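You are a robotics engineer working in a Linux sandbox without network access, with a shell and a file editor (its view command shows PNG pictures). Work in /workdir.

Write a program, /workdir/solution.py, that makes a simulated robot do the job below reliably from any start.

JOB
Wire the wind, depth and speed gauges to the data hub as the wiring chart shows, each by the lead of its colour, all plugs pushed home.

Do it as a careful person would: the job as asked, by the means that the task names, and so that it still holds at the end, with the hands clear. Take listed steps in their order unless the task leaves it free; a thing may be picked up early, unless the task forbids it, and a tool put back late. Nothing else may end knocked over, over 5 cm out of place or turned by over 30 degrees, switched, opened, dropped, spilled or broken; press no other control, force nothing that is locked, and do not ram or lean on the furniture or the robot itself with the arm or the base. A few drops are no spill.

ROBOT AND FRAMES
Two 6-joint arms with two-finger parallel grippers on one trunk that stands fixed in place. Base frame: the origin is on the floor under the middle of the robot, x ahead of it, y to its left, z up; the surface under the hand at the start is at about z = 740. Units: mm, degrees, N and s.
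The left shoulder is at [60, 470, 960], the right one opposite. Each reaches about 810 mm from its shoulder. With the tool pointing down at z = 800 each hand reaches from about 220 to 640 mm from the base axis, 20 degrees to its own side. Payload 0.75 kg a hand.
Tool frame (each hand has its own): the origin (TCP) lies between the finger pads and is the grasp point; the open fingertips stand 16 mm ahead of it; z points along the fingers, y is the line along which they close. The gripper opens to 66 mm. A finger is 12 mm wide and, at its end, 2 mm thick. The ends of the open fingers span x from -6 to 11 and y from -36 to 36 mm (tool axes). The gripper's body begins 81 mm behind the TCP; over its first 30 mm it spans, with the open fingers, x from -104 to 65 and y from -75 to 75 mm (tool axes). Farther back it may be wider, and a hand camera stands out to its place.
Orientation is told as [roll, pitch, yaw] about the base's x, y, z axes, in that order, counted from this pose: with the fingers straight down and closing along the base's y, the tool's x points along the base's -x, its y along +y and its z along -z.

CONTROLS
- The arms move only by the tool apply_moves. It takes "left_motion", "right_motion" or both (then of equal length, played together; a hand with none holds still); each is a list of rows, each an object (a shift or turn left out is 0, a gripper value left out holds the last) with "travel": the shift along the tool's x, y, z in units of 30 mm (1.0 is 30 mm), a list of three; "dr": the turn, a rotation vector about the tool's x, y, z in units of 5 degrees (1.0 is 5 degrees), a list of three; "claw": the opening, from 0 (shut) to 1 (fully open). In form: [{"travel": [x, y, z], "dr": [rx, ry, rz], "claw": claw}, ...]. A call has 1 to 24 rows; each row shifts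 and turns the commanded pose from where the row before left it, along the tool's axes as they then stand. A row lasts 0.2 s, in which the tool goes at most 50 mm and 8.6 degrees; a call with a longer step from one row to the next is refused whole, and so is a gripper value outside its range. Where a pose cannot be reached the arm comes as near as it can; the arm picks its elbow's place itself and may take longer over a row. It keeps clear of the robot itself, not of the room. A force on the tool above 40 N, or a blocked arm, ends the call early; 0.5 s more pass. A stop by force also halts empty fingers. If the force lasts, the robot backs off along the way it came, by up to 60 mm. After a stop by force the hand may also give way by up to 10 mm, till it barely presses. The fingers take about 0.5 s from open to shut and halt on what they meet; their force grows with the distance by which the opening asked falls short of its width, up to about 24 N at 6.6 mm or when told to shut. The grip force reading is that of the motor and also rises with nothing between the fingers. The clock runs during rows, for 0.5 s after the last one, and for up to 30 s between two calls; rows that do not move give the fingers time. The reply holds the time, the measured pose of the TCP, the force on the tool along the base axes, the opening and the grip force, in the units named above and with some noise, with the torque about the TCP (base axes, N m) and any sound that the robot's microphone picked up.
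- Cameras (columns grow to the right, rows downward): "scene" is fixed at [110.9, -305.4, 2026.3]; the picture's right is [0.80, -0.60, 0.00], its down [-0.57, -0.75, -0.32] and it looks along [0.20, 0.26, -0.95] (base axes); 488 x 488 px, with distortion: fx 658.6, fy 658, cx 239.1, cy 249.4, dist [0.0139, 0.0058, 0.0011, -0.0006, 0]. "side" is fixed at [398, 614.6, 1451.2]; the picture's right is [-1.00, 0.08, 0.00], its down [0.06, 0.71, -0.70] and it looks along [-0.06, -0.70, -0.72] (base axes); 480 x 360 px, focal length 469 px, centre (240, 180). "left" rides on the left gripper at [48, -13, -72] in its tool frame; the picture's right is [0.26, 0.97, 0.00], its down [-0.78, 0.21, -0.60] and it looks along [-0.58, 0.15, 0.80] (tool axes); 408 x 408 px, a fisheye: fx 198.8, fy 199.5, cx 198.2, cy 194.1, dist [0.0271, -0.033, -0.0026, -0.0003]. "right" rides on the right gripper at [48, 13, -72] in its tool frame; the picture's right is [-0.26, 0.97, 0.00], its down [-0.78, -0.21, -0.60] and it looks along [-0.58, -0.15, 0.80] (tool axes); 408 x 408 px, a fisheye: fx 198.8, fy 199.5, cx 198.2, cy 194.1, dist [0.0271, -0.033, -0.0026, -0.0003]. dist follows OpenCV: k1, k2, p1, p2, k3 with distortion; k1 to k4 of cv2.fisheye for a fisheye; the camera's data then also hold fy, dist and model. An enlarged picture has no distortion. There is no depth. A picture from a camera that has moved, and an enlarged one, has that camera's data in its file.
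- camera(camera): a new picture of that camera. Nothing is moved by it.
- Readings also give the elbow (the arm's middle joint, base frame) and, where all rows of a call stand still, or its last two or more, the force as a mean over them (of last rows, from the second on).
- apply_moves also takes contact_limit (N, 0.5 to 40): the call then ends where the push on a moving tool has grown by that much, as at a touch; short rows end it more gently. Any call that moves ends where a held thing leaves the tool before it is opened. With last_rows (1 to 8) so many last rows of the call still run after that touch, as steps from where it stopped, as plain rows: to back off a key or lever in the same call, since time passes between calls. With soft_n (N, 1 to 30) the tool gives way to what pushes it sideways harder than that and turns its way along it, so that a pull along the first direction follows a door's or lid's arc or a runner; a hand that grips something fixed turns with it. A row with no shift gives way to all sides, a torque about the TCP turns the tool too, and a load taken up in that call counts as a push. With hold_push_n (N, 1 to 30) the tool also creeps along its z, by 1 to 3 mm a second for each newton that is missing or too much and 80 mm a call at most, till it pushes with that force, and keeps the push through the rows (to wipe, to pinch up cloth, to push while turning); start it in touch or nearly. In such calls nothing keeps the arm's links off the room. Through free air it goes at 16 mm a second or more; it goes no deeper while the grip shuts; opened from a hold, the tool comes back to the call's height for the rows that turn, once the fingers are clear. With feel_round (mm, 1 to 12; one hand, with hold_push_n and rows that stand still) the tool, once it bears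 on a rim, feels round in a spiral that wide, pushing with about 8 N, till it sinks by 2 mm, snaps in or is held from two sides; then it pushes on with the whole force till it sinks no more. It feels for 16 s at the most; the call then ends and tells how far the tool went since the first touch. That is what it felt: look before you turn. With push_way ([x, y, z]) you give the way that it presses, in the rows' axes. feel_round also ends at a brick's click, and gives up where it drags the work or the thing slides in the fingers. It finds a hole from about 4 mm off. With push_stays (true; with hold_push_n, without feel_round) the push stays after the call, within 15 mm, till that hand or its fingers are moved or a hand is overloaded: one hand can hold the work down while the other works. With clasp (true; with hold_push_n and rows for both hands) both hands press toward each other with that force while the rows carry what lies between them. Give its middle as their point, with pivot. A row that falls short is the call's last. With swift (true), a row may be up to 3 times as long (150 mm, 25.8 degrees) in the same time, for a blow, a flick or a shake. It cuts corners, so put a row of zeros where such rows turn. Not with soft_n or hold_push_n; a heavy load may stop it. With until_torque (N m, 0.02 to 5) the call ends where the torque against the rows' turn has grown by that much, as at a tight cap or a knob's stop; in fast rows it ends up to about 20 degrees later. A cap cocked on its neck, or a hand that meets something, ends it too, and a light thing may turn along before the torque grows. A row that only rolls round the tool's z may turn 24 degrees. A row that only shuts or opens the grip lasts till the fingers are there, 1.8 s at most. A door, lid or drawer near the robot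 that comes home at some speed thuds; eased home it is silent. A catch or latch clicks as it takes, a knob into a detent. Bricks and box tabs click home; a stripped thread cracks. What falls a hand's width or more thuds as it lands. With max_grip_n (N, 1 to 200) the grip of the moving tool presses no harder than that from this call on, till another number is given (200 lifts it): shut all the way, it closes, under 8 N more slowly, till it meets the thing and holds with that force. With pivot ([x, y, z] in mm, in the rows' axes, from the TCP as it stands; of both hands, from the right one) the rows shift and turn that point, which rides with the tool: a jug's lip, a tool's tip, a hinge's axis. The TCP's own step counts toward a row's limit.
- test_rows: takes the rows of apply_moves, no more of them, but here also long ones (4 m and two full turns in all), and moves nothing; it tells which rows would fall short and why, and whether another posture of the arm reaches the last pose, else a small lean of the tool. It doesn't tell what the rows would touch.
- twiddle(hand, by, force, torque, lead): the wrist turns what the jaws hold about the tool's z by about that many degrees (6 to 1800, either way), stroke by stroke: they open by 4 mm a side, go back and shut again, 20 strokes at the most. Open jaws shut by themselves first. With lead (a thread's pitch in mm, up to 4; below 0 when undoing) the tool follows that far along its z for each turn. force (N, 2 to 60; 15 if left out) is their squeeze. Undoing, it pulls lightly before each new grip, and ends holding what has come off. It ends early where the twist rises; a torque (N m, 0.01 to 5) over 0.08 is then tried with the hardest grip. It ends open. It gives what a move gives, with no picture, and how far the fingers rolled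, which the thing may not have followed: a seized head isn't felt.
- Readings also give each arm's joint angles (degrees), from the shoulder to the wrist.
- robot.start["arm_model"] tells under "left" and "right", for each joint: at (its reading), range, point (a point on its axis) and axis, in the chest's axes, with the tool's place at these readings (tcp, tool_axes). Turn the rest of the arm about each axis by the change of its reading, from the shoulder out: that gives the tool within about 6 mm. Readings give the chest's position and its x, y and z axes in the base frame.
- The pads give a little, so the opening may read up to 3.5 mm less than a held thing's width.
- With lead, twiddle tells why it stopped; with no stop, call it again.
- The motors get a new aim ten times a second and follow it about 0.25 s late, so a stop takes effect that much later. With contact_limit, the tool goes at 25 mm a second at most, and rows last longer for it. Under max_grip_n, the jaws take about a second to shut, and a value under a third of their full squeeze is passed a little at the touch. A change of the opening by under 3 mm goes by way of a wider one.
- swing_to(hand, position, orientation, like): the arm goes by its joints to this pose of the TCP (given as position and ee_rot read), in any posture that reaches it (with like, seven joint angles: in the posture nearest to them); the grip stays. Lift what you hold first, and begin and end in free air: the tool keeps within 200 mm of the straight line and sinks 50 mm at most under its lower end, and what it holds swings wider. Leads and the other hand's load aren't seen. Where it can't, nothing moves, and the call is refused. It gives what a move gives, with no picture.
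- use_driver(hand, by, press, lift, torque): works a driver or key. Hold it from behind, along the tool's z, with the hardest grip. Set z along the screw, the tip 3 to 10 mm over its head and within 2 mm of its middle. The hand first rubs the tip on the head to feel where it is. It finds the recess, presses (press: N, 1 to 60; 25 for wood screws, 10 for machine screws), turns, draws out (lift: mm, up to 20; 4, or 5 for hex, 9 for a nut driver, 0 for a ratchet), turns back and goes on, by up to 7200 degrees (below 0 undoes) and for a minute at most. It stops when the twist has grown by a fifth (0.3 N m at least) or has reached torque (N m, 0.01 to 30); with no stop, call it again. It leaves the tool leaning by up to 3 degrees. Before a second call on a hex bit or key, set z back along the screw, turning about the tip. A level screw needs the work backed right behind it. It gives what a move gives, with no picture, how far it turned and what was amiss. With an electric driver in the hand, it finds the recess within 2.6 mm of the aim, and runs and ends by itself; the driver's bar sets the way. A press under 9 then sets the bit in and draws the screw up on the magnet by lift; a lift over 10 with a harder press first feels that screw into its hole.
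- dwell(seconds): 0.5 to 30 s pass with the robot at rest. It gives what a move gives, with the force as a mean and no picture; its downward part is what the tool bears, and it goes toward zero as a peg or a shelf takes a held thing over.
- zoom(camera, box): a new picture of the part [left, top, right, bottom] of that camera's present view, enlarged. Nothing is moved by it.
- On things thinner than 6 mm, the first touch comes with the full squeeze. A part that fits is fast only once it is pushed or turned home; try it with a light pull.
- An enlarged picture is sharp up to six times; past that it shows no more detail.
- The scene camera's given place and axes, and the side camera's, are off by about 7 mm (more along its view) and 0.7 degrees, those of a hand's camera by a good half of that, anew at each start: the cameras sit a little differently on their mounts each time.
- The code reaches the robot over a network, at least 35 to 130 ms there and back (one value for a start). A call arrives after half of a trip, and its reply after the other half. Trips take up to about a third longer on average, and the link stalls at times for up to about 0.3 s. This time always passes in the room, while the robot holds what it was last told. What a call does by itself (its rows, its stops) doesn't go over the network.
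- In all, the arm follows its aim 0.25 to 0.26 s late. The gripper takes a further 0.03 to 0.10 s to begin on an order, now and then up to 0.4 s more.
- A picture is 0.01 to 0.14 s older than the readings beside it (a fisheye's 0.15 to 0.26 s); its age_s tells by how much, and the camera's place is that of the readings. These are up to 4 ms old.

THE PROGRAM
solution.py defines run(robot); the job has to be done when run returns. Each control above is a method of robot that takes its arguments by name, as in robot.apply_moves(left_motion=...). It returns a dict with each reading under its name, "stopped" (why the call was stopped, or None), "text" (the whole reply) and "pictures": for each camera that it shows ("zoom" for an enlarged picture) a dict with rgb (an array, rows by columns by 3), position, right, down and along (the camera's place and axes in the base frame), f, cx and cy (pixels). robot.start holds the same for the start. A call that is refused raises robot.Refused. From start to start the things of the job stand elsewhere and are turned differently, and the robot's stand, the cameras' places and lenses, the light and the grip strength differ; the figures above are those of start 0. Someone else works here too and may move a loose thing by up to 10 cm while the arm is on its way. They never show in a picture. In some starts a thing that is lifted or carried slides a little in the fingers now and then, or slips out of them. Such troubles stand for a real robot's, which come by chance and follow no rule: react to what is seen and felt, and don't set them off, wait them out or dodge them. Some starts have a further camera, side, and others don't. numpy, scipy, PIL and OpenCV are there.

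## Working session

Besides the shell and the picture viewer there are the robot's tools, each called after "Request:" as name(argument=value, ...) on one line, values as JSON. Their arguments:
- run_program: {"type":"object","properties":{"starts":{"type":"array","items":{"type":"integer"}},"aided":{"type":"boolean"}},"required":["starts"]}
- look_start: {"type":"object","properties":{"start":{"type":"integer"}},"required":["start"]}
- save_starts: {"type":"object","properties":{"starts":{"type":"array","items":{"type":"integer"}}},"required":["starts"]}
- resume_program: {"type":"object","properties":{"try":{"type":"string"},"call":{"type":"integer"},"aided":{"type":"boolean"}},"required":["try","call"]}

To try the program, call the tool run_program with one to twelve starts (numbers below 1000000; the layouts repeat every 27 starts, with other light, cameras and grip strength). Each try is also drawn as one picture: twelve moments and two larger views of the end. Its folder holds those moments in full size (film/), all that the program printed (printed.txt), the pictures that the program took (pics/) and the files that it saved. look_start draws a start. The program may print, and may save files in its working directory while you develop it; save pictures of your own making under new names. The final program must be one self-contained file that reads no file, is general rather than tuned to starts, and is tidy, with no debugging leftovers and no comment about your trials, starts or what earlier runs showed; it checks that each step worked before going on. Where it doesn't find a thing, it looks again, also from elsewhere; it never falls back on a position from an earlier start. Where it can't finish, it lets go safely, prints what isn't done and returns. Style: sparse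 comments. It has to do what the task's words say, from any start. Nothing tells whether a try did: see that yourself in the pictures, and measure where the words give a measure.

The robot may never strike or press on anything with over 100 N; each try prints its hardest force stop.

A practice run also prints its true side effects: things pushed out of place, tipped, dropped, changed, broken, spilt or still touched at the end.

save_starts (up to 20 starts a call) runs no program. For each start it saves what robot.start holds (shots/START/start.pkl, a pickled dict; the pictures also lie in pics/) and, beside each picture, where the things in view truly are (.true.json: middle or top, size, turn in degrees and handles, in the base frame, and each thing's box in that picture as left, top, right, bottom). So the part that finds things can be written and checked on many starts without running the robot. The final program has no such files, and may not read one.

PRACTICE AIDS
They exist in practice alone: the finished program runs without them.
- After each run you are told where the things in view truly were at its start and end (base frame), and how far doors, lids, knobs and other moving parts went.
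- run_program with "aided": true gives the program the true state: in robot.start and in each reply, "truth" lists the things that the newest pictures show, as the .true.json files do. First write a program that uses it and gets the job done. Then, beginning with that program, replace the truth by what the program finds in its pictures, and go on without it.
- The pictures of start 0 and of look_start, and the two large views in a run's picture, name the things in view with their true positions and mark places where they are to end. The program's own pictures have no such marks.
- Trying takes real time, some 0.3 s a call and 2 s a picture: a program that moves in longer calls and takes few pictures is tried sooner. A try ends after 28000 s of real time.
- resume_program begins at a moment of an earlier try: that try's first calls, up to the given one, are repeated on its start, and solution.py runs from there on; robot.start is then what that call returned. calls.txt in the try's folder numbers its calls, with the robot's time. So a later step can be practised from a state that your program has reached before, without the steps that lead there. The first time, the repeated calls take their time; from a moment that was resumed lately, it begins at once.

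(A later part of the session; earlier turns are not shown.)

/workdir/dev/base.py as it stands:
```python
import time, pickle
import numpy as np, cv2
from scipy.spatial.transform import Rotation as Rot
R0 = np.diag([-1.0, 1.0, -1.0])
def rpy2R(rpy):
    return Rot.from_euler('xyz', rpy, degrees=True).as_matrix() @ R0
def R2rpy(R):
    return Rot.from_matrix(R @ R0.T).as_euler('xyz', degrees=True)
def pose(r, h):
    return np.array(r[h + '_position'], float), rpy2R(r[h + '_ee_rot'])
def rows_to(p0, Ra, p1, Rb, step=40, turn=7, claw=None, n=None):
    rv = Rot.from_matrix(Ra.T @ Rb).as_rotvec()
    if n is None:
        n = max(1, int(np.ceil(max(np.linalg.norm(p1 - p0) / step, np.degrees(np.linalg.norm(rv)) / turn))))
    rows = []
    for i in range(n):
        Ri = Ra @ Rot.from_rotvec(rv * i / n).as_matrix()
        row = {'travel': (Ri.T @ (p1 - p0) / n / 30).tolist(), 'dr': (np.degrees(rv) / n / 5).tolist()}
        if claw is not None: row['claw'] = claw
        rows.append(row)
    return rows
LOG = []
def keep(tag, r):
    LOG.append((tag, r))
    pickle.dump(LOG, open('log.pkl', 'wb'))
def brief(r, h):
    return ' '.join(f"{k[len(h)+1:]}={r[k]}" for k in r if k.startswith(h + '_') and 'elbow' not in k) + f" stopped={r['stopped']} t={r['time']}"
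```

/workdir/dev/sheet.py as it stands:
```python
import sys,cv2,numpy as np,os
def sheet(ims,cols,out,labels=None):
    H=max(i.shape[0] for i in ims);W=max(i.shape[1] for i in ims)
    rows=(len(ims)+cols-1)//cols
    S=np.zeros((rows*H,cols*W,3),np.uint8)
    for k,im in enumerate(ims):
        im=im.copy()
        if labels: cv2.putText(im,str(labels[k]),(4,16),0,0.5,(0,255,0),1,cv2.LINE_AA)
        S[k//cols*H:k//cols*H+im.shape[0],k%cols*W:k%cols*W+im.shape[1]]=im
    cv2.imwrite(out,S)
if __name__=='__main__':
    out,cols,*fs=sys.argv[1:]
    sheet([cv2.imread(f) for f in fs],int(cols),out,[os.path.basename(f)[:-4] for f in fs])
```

View /workdir/tmp/a.png

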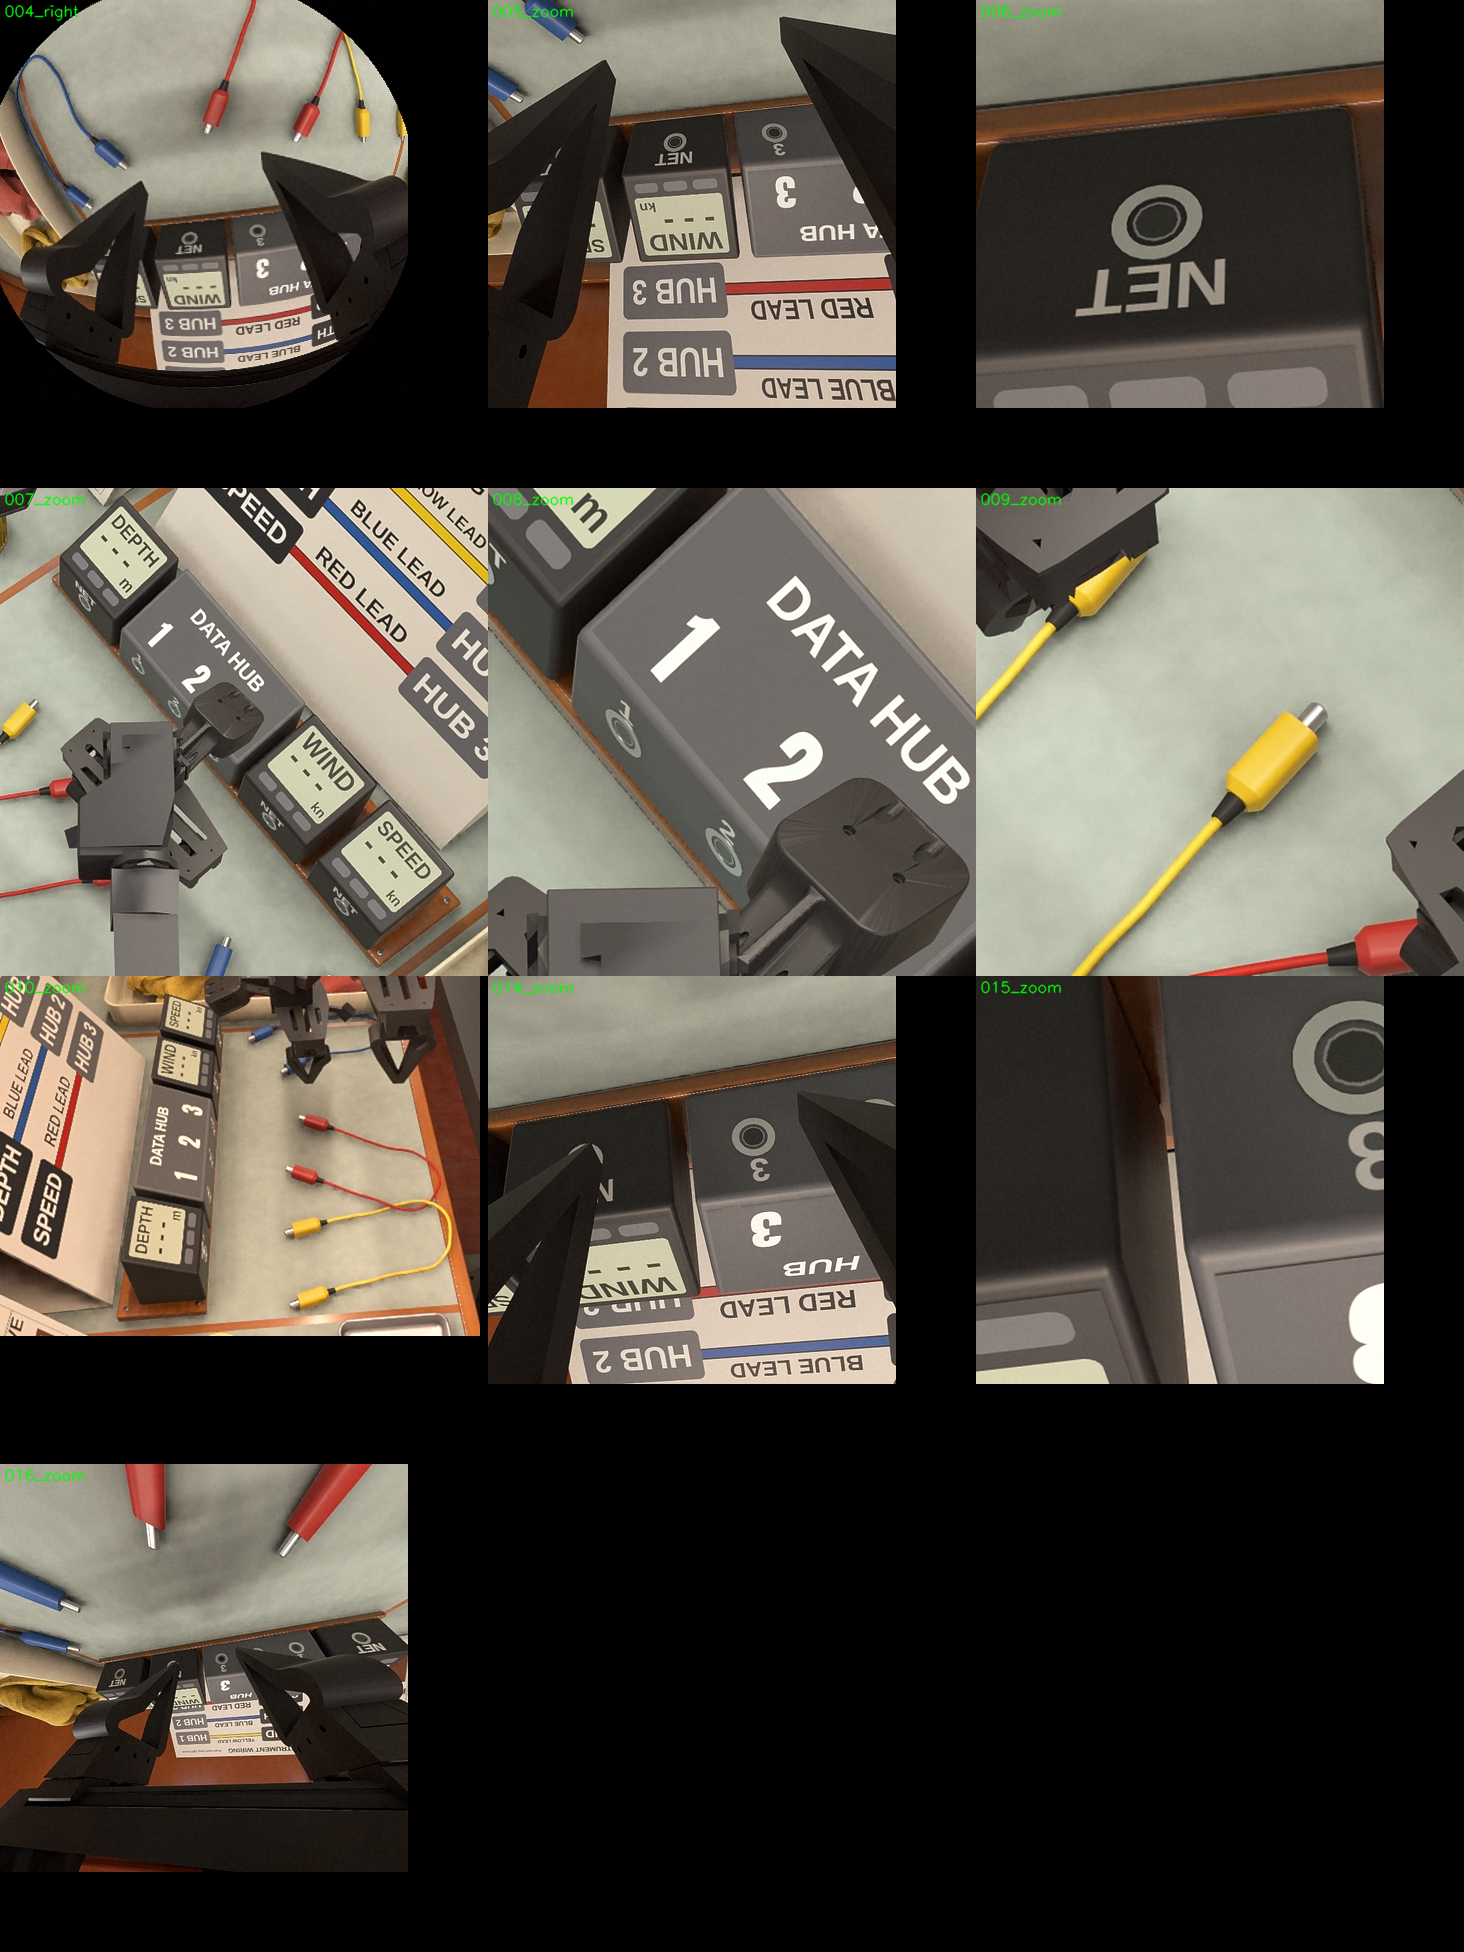

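```bash
cd /workdir; cat > dev/geo.py <<'E'
import numpy as np, cv2, pickle
def axes(c): return np.array([c['right'],c['down'],c['along']],float).T
def rays(c,uv):
    uv=np.asarray(uv,float).reshape(-1,2)
    x=(uv[:,0]-c['cx'])/c['f']; y=(uv[:,1]-c['cy'])/c.get('fy',c['f'])
    if c.get('model')=='fisheye':
        td=np.hypot(x,y)+1e-12; k=c['dist']; t=td.copy()
        for _ in range(10):
            t=td/(1+k[0]*t**2+k[1]*t**4+k[2]*t**6+k[3]*t**8)
        d=np.stack([x/td*np.sin(t),y/td*np.sin(t),np.cos(t)],1)
    else:
        if 'dist' in c:
            p=cv2.undistortPoints(np.stack([x,y],1)[:,None],np.eye(3),np.array(c['dist'],float))[:,0]; x,y=p.T
        d=np.stack([x,y,np.ones_like(x)],1); d/=np.linalg.norm(d,axis=1)[:,None]
    return d@axes(c).T
def proj(c,P):
    P=np.asarray(P,float); q=(P.reshape(-1,3)-np.array(c['position']))@axes(c)
    if c.get('model')=='fisheye':
        r=np.hypot(q[:,0],q[:,1])+1e-12; t=np.arctan2(r,q[:,2]); k=c['dist']
        td=t*(1+k[0]*t**2+k[1]*t**4+k[2]*t**6+k[3]*t**8); x=q[:,0]/r*td; y=q[:,1]/r*td
    else:
        x=q[:,0]/q[:,2]; y=q[:,1]/q[:,2]
        if 'dist' in c:
            k1,k2,p1,p2,k3=c['dist']; r2=x*x+y*y; s=1+k1*r2+k2*r2**2+k3*r2**3
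            x,y=x*s+2*p1*x*y+p2*(r2+2*x*x),y*s+p1*(r2+2*y*y)+2*p2*x*y
    return np.stack([x*c['f']+c['cx'],y*c.get('fy',c['f'])+c['cy']],1).reshape(P.shape[:-1]+(2,))
def tri(obs):
    A=np.zeros((3,3));b=np.zeros(3)
    for c,uv in obs:
        d=rays(c,uv)[0];M=np.eye(3)-np.outer(d,d);A+=M;b+=M@np.array(c['position'])
    P=np.linalg.solve(A,b)
    res=[np.linalg.norm(np.cross(P-np.array(c['position']),rays(c,uv)[0])) for c,uv in obs]
    return P.round(1),np.round(res,1)
def onz(c,uv,z):
    d=rays(c,uv); p=np.array(c['position']); return p+d*((z-p[2])/d[:,2])[:,None]
E
python3 - <<'E'
import sys; sys.path.insert(0,'dev')
from geo import *
L=dict(pickle.load(open('runs/003_start0/log.pkl','rb')))
Z=lambda t:L[t]['pictures']['zoom']
e,l,c,j,h,g=Z('e'),Z('l'),Z('c'),Z('j'),Z('h'),Z('g')
print('depth',tri([(e,(85,115)),(l,(361,174))]))
print('h1',tri([(e,(139,176)),(l,(296,184))]))
print('wind',tri([(e,(270,333)),(l,(176,203))]),tri([(e,(270,333)),(c,(675-488,142))]))
print('speed',tri([(e,(342,420)),(l,(120,208))]))
print('h3',tri([(c,(774-488,132)),(j,(753-488,1137-976))]))
print('1 digit',tri([(e,(161,146)),(h,(186,1174-976))]))
print('2 digit',tri([(e,(197,190)),(h,(189,1140-976))]))
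print('depth dash',tri([(e,(122,63)),(h,(157,1232-976))]))
print('wind dash',tri([(e,(316,280)),(h,(184,1063-976))]))
print('plug',onz(g,[(1319-976,709-488),(1303-976,728-488),(1247-976,791-488),(1238-976,801-488),(1220-976,820-488)],748))
print(onz(g,[(1289-976,712-488),(1319-976,739-488),(1310-976,703-488),(1327-976,717-488)],748))
E
```

```text
depth (array([533.2, 174.6, 795. ]), array([7.8, 7.8]))
h1 (array([532.5,  96.8, 791.1]), array([4.6, 4.6]))
wind (array([532.4, -88.6, 777.9]), array([0.2, 0.2])) (array([531.1, -91.5, 773.5]), array([4.2, 4.2]))
speed (array([ 527.6, -191.9,  769.1]), array([6.6, 6.6]))
h3 (array([514.8, -12. , 792.6]), array([1.8, 1.8]))
1 digit (array([548.6, 100.8, 824.9]), array([3.9, 3.9]))
2 digit (array([548.4,  47.2, 824.6]), array([2.9, 2.9]))
depth dash (array([570.7, 185.8, 832.9]), array([3.1, 3.1]))
wind dash (array([567.9, -85.4, 836.6]), array([7.4, 7.4]))
plug [[441.95842225 142.98938689 748.        ]
 [433.25207828 140.61662673 748.        ]
 [403.78186298 133.41561873 748.        ]
 [399.10337621 132.30286273 748.        ]
 [389.99046645 130.37984216 748.        ]]
[[432.99416514 148.34225816 748.        ]
 [435.18544396 133.99183592 748.        ]
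 [440.8297334  146.67250757 748.        ]
 [442.35726168 138.91819986 748.        ]]
```

View /workdir/runs/003_start0/film.png

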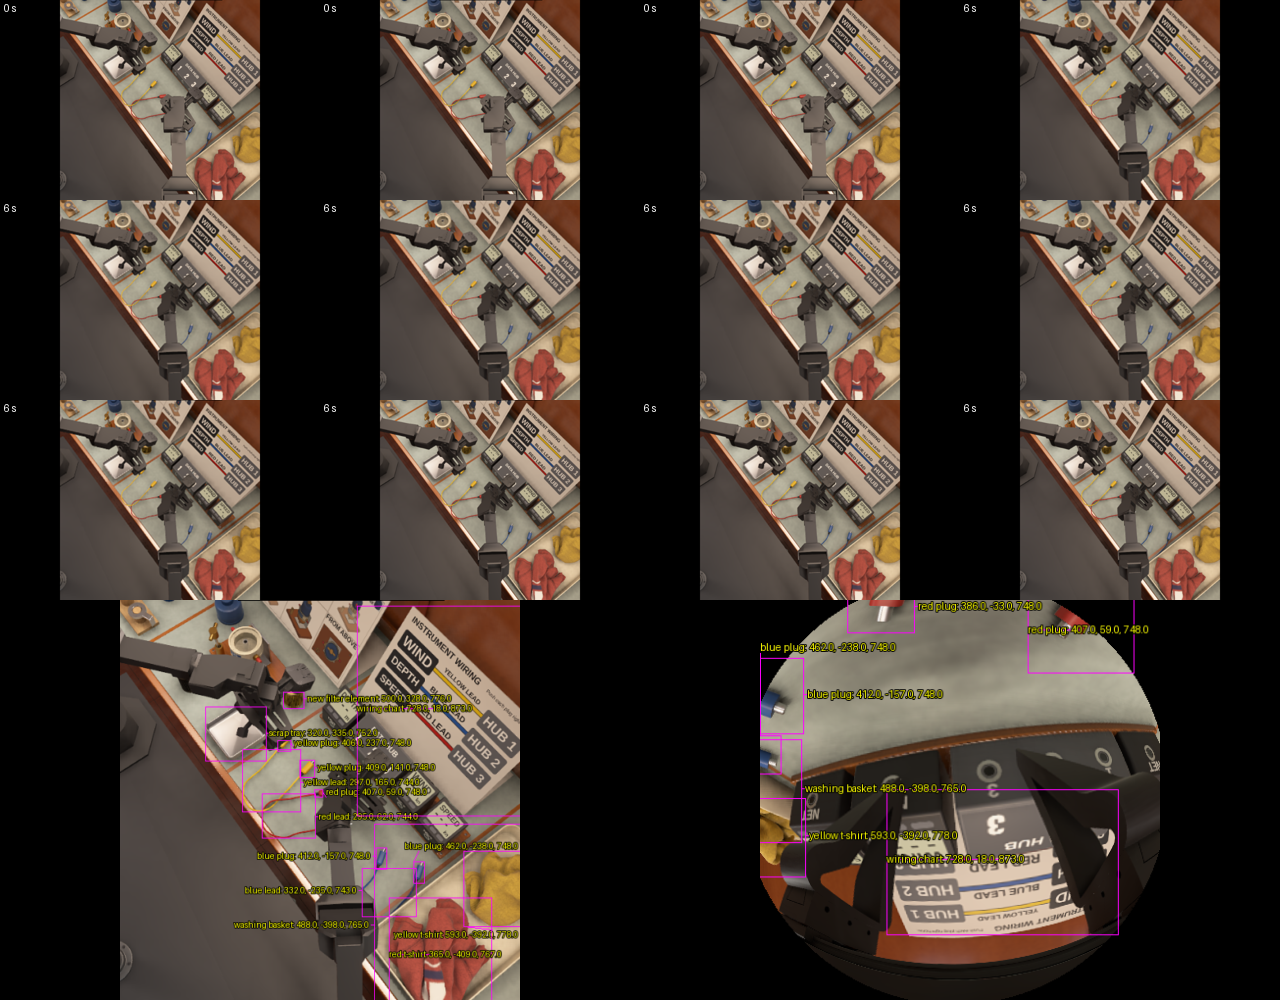

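```bash
cd /workdir; cat >> dev/base.py <<'E'
class Arm:
    def __init__(s, robot, h):
        s.robot, s.h, s.r = robot, h, robot.start
        s.cp, s.cR = pose(s.r, h)
    @property
    def p(s): return pose(s.r, s.h)[0]
    @property
    def R(s): return pose(s.r, s.h)[1]
    def rows(s, rows, **kw):
        for i in range(0, len(rows), 24):
            s.r = s.robot.apply_moves(**{s.h + '_motion': rows[i:i + 24]}, **kw)
        if s.r['stopped']: print('STOP', s.r['stopped'])
        return s.r
    def go(s, p, R=None, step=40, claw=None, n=None, **kw):
        p = np.array(p, float); R = s.cR if R is None else R
        s.rows(rows_to(s.cp, s.cR, p, R, step, claw=claw, n=n), **kw)
        s.cp, s.cR = p, R
    def claw(s, c, **kw):
        s.rows([{'claw': c}], **kw)
    def show(s, tag=''):
        r, h = s.r, s.h
        print(tag, 'cmd', s.cp.round(1), 'err', (s.p - s.cp).round(1), 'rerr', np.degrees(Rot.from_matrix(s.R @ s.cR.T).as_rotvec()).round(1), 'F', r[h + '_ft_force'], 'w', r[h + '_gripper_width'], r[h + '_finger_force'], 't', r['time'])
    def pic(s, tag, box=None, cam=None):
        cam = cam or s.h
        r = s.robot.camera(camera=cam) if box is None else s.robot.zoom(camera=cam, box=box)
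        keep(tag, dict(pic=list(r['pictures'].values())[0], truth=r.get('truth'), r={k: v for k, v in s.r.items() if k not in ('pictures', 'truth')}))
        return r
E
cat > dev/e2.py <<'E'
def run(robot):
    a = Arm(robot, 'right'); b = Arm(robot, 'left')
    b.go([300, 330, 1000])
    a.go([440, -90, 815], rpy2R([0, -25, 0])); a.show()
    for ax in range(3):
        for sg in (1, -1):
            for i in range(8):
                a.go(a.cp + np.eye(3)[ax] * sg); a.show(f'{ax}{sg}')
    k = 0
    for arm, p, rpy in [(a, [470, -90, 800], [0, -25, 0]), (a, [470, -190, 800], [0, -25, 0]), (a, [470, -10, 800], [15, -25, 0]), (a, [400, -60, 850], [0, -25, 10]), (a, [400, -200, 850], [0, -25, 30]), (a, [420, -100, 900], [0, 0, 0]), (a, [300, -330, 1000], [0, 0, 0]),
                        (b, [470, 185, 800], [0, -25, 0]), (b, [470, 100, 800], [0, -25, 0]), (b, [470, 45, 800], [-15, -25, 0]), (b, [400, 60, 850], [0, -25, -10]), (b, [400, 200, 850], [0, -25, -30]), (b, [420, 100, 900], [0, 0, 0]), (b, [300, 330, 1000], [0, 0, 0])]:
        arm.go(p, rpy2R(rpy)); arm.go(p); arm.show(k)
        if p[2] < 1000:
            arm.pic(f'f{k}'); arm.pic(f'z{k}', [130, 110, 270, 250])
        k += 1
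    a.pic('s', [240, 100, 420, 320], 'scene')
    a.pic('s1', [240, 100, 330, 190], 'scene')
    a.pic('s2', [270, 150, 360, 240], 'scene')
    a.pic('s3', [330, 220, 420, 310], 'scene')
    a.pic('s4', [140, 160, 400, 400], 'scene')
E
cat dev/base.py dev/e2.py > solution.py
```

```text
(no output)
```

Request:
run_program(starts=[0])

```text
start 0: the program ran to its end; ended at 74 s after 107 calls; force stops 0; side effects: none; picture: runs/004_start0/film.png
truly, at the start (base frame, mm): yellow lead middle [297.0, 165.0, 744.0]; yellow plug middle [406.0, 237.0, 748.0], turned -74.0 degrees; yellow plug middle [409.0, 141.0, 748.0], turned -77.0 degrees; red lead middle [295.0, 62.0, 744.0]; red plug middle [407.0, 59.0, 748.0], turned -118.0 degrees; red plug middle [386.0, -33.0, 748.0], turned -118.0 degrees; blue lead middle [332.0, -235.0, 743.0]; blue plug middle [412.0, -157.0, 748.0], turned -58.0 degrees; blue plug middle [462.0, -238.0, 748.0], turned -58.0 degrees; scrap tray middle [320.0, 335.0, 752.0], turned -90.0 degrees; new filter element middle [500.0, 328.0, 776.0], turned -90.0 degrees; red t-shirt middle [365.0, -409.0, 767.0], its own corners (two of the hem, then the upper outer ends) [[393.0, -422.0, 746.0], [404.0, -399.0, 746.0], [354.0, -317.0, 745.0], [458.0, -485.0, 745.0]], the middle of its top edge [351.0, -453.0, 745.0], 25% lying open; washing basket middle [488.0, -398.0, 765.0], turned -90.0 degrees; yellow t-shirt middle [593.0, -392.0, 778.0], its own corners (two of the hem, then the upper outer ends) [[610.0, -370.0, 745.0], [602.0, -421.0, 746.0], [630.0, -474.0, 745.0], [543.0, -344.0, 745.0]], the middle of its top edge [596.0, -421.0, 811.0], 18% lying open
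truly, at the end (base frame, mm): yellow lead middle [297.0, 165.0, 744.0]; yellow plug middle [406.0, 237.0, 748.0], turned -74.0 degrees; yellow plug middle [409.0, 141.0, 748.0], turned -77.0 degrees; red lead middle [295.0, 62.0, 744.0]; red plug middle [407.0, 59.0, 748.0], turned -118.0 degrees; red plug middle [386.0, -33.0, 748.0], turned -118.0 degrees; blue lead middle [332.0, -235.0, 743.0]; blue plug middle [412.0, -157.0, 748.0], turned -58.0 degrees; blue plug middle [462.0, -238.0, 748.0], turned -58.0 degrees; scrap tray middle [320.0, 335.0, 752.0], turned -90.0 degrees; red t-shirt middle [365.0, -409.0, 767.0], its own corners (two of the hem, then the upper outer ends) [[393.0, -422.0, 746.0], [404.0, -399.0, 746.0], [354.0, -317.0, 745.0], [458.0, -485.0, 745.0]], the middle of its top edge [351.0, -453.0, 745.0], 25% lying open; new filter element middle [500.0, 328.0, 776.0], turned -90.0 degrees; tee bolt middle [419.0, 557.0, 807.0], turned -140.0 degrees; clogged filter element middle [305.0, 535.0, 776.0], turned -90.0 degrees; washing basket middle [488.0, -398.0, 765.0], turned -90.0 degrees; yellow t-shirt middle [593.0, -392.0, 778.0], its own corners (two of the hem, then the upper outer ends) [[610.0, -370.0, 745.0], [602.0, -421.0, 746.0], [630.0, -474.0, 745.0], [543.0, -344.0, 745.0]], the middle of its top edge [596.0, -421.0, 811.0], 18% lying open

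21 cmd [440. -90. 822.] err [ -1.7  -0.9 -10.4] rerr [-0.8  0.7 -0.1] F [2.5, 3.3, -3.9] w 65.9 0.1 t 33.5
21 cmd [440. -90. 823.] err [ -1.7  -0.9 -11.2] rerr [-0.8  0.7 -0.1] F [3.0, 3.5, -4.6] w 65.9 0.0 t 34.3
2-1 cmd [440. -90. 822.] err [-1.4 -1.4 -9.8] rerr [-0.8  0.7 -0.1] F [4.1, 5.8, -3.8] w 65.9 0.0 t 35.0
2-1 cmd [440. -90. 821.] err [-1.3 -1.5 -8.7] rerr [-0.8  0.7 -0.1] F [3.3, 5.6, -3.0] w 65.9 0.1 t 35.8
2-1 cmd [440. -90. 820.] err [-1.2 -1.4 -7.5] rerr [-0.7  0.7 -0. ] F [4.2, 4.5, -3.5] w 65.9 0.0 t 36.6
2-1 cmd [440. -90. 819.] err [-1.1 -1.1 -6.4] rerr [-0.6  0.7  0. ] F [2.9, 4.4, -2.1] w 65.9 0.1 t 37.3
2-1 cmd [440. -90. 818.] err [-1.  -1.  -5.3] rerr [-0.6  0.6 -0.1] F [1.9, 2.8, -1.9] w 65.9 0.1 t 38.1
2-1 cmd [440. -90. 817.] err [-0.8 -0.6 -4.1] rerr [-0.5  0.6 -0.1] F [1.5, 2.1, -1.9] w 65.9 0.0 t 38.9
2-1 cmd [440. -90. 816.] err [-0.4  0.2 -2.7] rerr [-0.3  0.4 -0.1] F [2.1, 2.7, -0.4] w 65.9 0.1 t 39.6
2-1 cmd [440. -90. 815.] err [-0.4  0.1 -1.7] rerr [-0.3  0.4 -0.1] F [2.1, 2.1, -0.4] w 65.9 0.0 t 40.4
0 cmd [470. -90. 800.] err [-0.1 -2.8  1.5] rerr [-0.1  0.2 -0.4] F [-5.4, -6.5, 1.7] w 65.9 0.1 t 41.9
1 cmd [ 470. -190.  800.] err [ 0.1  0.4 -6.6] rerr [-0.2  0.9 -0.6] F [6.6, 6.5, -4.1] w 65.9 0.1 t 44.0
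2 cmd [470. -10. 800.] err [-1.2 -0.5  2. ] rerr [ 0.   0.1 -0.3] F [-5.9, -8.3, 1.8] w 65.9 0.0 t 46.4
3 cmd [400. -60. 850.] err [ 0.1  0.5 -7.3] rerr [-0.5  0.6 -0.3] F [5.5, 7.5, -3.4] w 65.9 0.0 t 48.5
4 cmd [ 400. -200.  850.] err [ 0.7  2.6 -3.7] rerr [-0.3  0.4 -0.5] F [5.4, 5.2, -2.9] w 65.9 0.1 t 50.7
5 cmd [ 420. -100.  900.] err [ 0.1 -0.8  2.3] rerr [ 0.  -0.1  0.1] F [-6.6, -7.5, 0.0] w 65.9 0.0 t 53.4
6 cmd [ 300. -330. 1000.] err [2.3 2.7 0.4] rerr [ 0.4 -0.2 -0.1] F [5.1, 4.0, 1.1] w 65.9 0.0 t 56.3
7 cmd [470. 185. 800.] err [-1.5  0.8  3. ] rerr [-0.   0.3  0.1] F [-4.5, 5.2, 2.9] w 65.9 0.0 t 59.2
8 cmd [470. 100. 800.] err [0.9 0.1 1.8] rerr [ 0.   0.1 -0.2] F [-6.1, 7.0, 1.3] w 65.9 0.1 t 61.3
9 cmd [470.  45. 800.] err [0.4 2.5 1.9] rerr [0.5 0.2 0.2] F [-5.8, 6.8, 1.6] w 65.9 0.1 t 63.4
10 cmd [400.  60. 850.] err [-0.1  0.5 -8.9] rerr [0.7 0.6 0.2] F [4.0, -5.9, -3.0] w 65.9 0.2 t 65.4
11 cmd [400. 200. 850.] err [-0.1 -0.3 -5.8] rerr [0.4 0.7 0.2] F [6.7, -6.1, -3.4] w 65.9 0.0 t 67.8
12 cmd [420. 100. 900.] err [0.6 1.4 1.2] rerr [-0.1 -0.2 -0. ] F [-7.6, 8.2, -1.0] w 65.9 0.0 t 70.5
13 cmd [ 300.  330. 1000.] err [ 1.6 -1.8 -1.6] rerr [-0.4 -0.2 -0. ] F [4.8, -2.9, 0.0] w 65.9 0.0 t 73.4
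```

```bash
cd /workdir; head -41 runs/004_start0/printed.txt | cut -c1-100; cat > dev/view.py <<'E'
import sys,pickle,cv2
sys.path.insert(0,'/workdir/dev')
from sheet import sheet
run,cols,*tags=sys.argv[1:]
L=dict(pickle.load(open(f'/workdir/runs/{run}/log.pkl','rb')))
if not tags: tags=list(L)
sheet([L[t]['pic']['rgb'][::(-1 if L[t]['pic']['position'][2]<1300 else 1),::(-1 if L[t]['pic']['position'][2]<1300 else 1),::-1] for t in tags],int(cols),'/workdir/tmp/a.png',tags)
E
python3 dev/view.py 004_start0 4 f0 z0 f2 z2 f3 z3 f7 z7 f9 z9 f11 z11
```

```text
 cmd [440. -90. 815.] err [-2.8 -2.9  2.2] rerr [-0.3  0.6 -0.5] F [-5.2, -6.5, 1.2] w 65.9 0.1 t 3.
01 cmd [441. -90. 815.] err [-2.8 -1.5  2.7] rerr [-0.3  0.3 -0.3] F [-4.6, -6.2, 2.0] w 65.9 0.0 t 
01 cmd [442. -90. 815.] err [-3.1 -0.8  1.8] rerr [-0.3  0.3 -0.3] F [-5.0, -6.1, 2.1] w 65.9 0.0 t 
01 cmd [443. -90. 815.] err [-3.1  0.1  2.6] rerr [-0.2  0.2 -0.1] F [-5.4, -5.9, 3.2] w 65.9 0.1 t 
01 cmd [444. -90. 815.] err [-3.1 -0.1  2.1] rerr [-0.1  0.2 -0.1] F [-5.6, -7.0, 1.0] w 65.9 0.0 t 
01 cmd [445. -90. 815.] err [-3.4 -0.3  1.8] rerr [-0.1  0.2 -0.1] F [-5.5, -6.7, 1.0] w 65.9 0.1 t 
01 cmd [446. -90. 815.] err [-2.5 -1.1  2.3] rerr [-0.2  0.1 -0.1] F [-5.5, -7.5, 1.9] w 65.9 0.1 t 
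01 cmd [447. -90. 815.] err [-2.4  0.   2.6] rerr [0.  0.1 0. ] F [-6.2, -6.5, 1.1] w 65.9 0.1 t 8.8
01 cmd [448. -90. 815.] err [-2.7  1.   2.6] rerr [ 0.1 -0.   0. ] F [-5.7, -7.5, 1.4] w 65.9 0.0 t 
0-1 cmd [447. -90. 815.] err [-0.7  0.   2.3] rerr [0.  0.1 0. ] F [-6.0, -6.9, 2.4] w 65.9 0.1 t 10
0-1 cmd [446. -90. 815.] err [0.4 0.1 2.3] rerr [ 0.1  0.1 -0.1] F [-2.2, -3.0, 1.9] w 65.9 0.0 t 11
0-1 cmd [445. -90. 815.] err [1.4 0.2 2.3] rerr [ 0.1 -0.  -0.3] F [-2.4, -3.6, 2.0] w 65.9 0.2 t 11
0-1 cmd [444. -90. 815.] err [1.9 1.2 2.2] rerr [ 0.3 -0.  -0.3] F [1.8, 3.3, 1.8] w 65.9 0.1 t 12.8
0-1 cmd [443. -90. 815.] err [2.  0.2 0.7] rerr [ 0.2  0.1 -0.3] F [3.1, 3.4, 1.6] w 65.9 0.1 t 13.6
0-1 cmd [442. -90. 815.] err [1.9 0.2 0. ] rerr [ 0.1  0.1 -0.4] F [2.7, 5.4, 0.7] w 65.9 0.1 t 14.4
0-1 cmd [441. -90. 815.] err [ 1.4  0.3 -0.9] rerr [ 0.1  0.2 -0.4] F [4.5, 4.3, -0.1] w 65.9 0.1 t 
0-1 cmd [440. -90. 815.] err [ 1.6 -0.4 -1.6] rerr [-0.1  0.3 -0.4] F [3.1, 5.0, -0.9] w 65.9 0.0 t 
11 cmd [440. -89. 815.] err [ 0.8 -1.3 -1.9] rerr [-0.1  0.3 -0.3] F [2.3, 3.2, -0.1] w 65.9 0.1 t 1
11 cmd [440. -88. 815.] err [ 0.2 -1.7 -2. ] rerr [-0.1  0.3 -0.2] F [-0.6, -0.9, 0.6] w 65.9 0.0 t 
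11 cmd [440. -87. 815.] err [ 0.1 -2.9 -2. ] rerr [-0.2  0.3 -0.3] F [-4.2, -4.9, 0.4] w 65.9 0.0 t 
11 cmd [440. -86. 815.] err [ 0.1 -2.6 -1. ] rerr [-0.2  0.3 -0.3] F [-5.1, -6.4, -0.3] w 65.9 0.1 t
11 cmd [440. -85. 815.] err [ 0.1 -2.5  0.3] rerr [-0.1  0.2 -0.2] F [-4.1, -6.5, 0.7] w 65.9 0.1 t 
11 cmd [440. -84. 815.] err [ 0.1 -3.3  0.4] rerr [-0.1  0.2 -0.2] F [-4.5, -6.4, 0.8] w 65.9 0.0 t 
11 cmd [440. -83. 815.] err [ 1.1 -2.4  2.5] rerr [ 0.1 -0.  -0.3] F [-5.4, -7.3, 2.1] w 65.9 0.0 t 
11 cmd [440. -82. 815.] err [ 1.5 -2.5  2.5] rerr [ 0.1 -0.  -0.4] F [-5.6, -6.9, 0.9] w 65.9 0.1 t 
1-1 cmd [440. -83. 815.] err [ 1.5 -1.3  2.5] rerr [ 0.1 -0.  -0.3] F [-2.5, -3.1, 1.7] w 65.9 0.1 t
1-1 cmd [440. -84. 815.] err [ 1.5 -0.3  2.5] rerr [ 0.1 -0.  -0.3] F [-2.0, -2.3, 0.9] w 65.9 0.0 t
1-1 cmd [440. -85. 815.] err [1.5 0.7 2.4] rerr [ 0.1 -0.  -0.3] F [0.2, 0.3, 2.0] w 65.9 0.0 t 24.3
1-1 cmd [440. -86. 815.] err [0.8 1.1 0.8] rerr [ 0.1  0.1 -0.2] F [2.5, 5.4, 0.3] w 65.9 0.0 t 25.1
1-1 cmd [440. -87. 815.] err [0.4 1.7 0.3] rerr [ 0.   0.1 -0.2] F [3.3, 5.2, 0.1] w 65.9 0.1 t 25.8
1-1 cmd [440. -88. 815.] err [-0.3  1.5 -1.2] rerr [-0.1  0.3 -0.1] F [3.6, 6.2, -0.5] w 65.9 0.0 t 
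1-1 cmd [440. -89. 815.] err [-0.8  1.4 -2.6] rerr [-0.2  0.4 -0.2] F [4.7, 5.5, -1.8] w 65.9 0.2 t 
1-1 cmd [440. -90. 815.] err [-1.1  1.8 -3.3] rerr [-0.2  0.4 -0.1] F [4.8, 7.1, -1.8] w 65.9 0.0 t 
21 cmd [440. -90. 816.] err [-1.3  1.1 -4.9] rerr [-0.3  0.5 -0.1] F [5.4, 7.0, -2.2] w 65.9 0.1 t 2
21 cmd [440. -90. 817.] err [-1.3  1.  -5.9] rerr [-0.3  0.5 -0.1] F [4.1, 4.9, -3.0] w 65.9 0.0 t 2
21 cmd [440. -90. 818.] err [-1.3  0.9 -6.8] rerr [-0.3  0.5 -0.1] F [3.5, 5.8, -3.7] w 65.9 0.0 t 3
21 cmd [440. -90. 819.] err [-1.5  0.5 -7.6] rerr [-0.5  0.5 -0.1] F [3.7, 4.9, -4.2] w 65.9 0.0 t 3
21 cmd [440. -90. 820.] err [-1.5  0.1 -8.6] rerr [-0.5  0.5 -0.1] F [4.2, 6.5, -3.6] w 65.9 0.0 t 3
21 cmd [440. -90. 821.] err [-1.5 -0.4 -9.5] rerr [-0.7  0.7 -0. ] F [3.0, 3.8, -3.9] w 65.9 0.0 t 3
21 cmd [440. -90. 822.] err [ -1.7  -0.9 -10.4] rerr [-0.8  0.7 -0.1] F [2.5, 3.3, -3.9] w 65.9 0.1 
21 cmd [440. -90. 823.] err [ -1.7  -0.9 -11.2] rerr [-0.8  0.7 -0.1] F [3.0, 3.5, -4.6] w 65.9 0.0 
```

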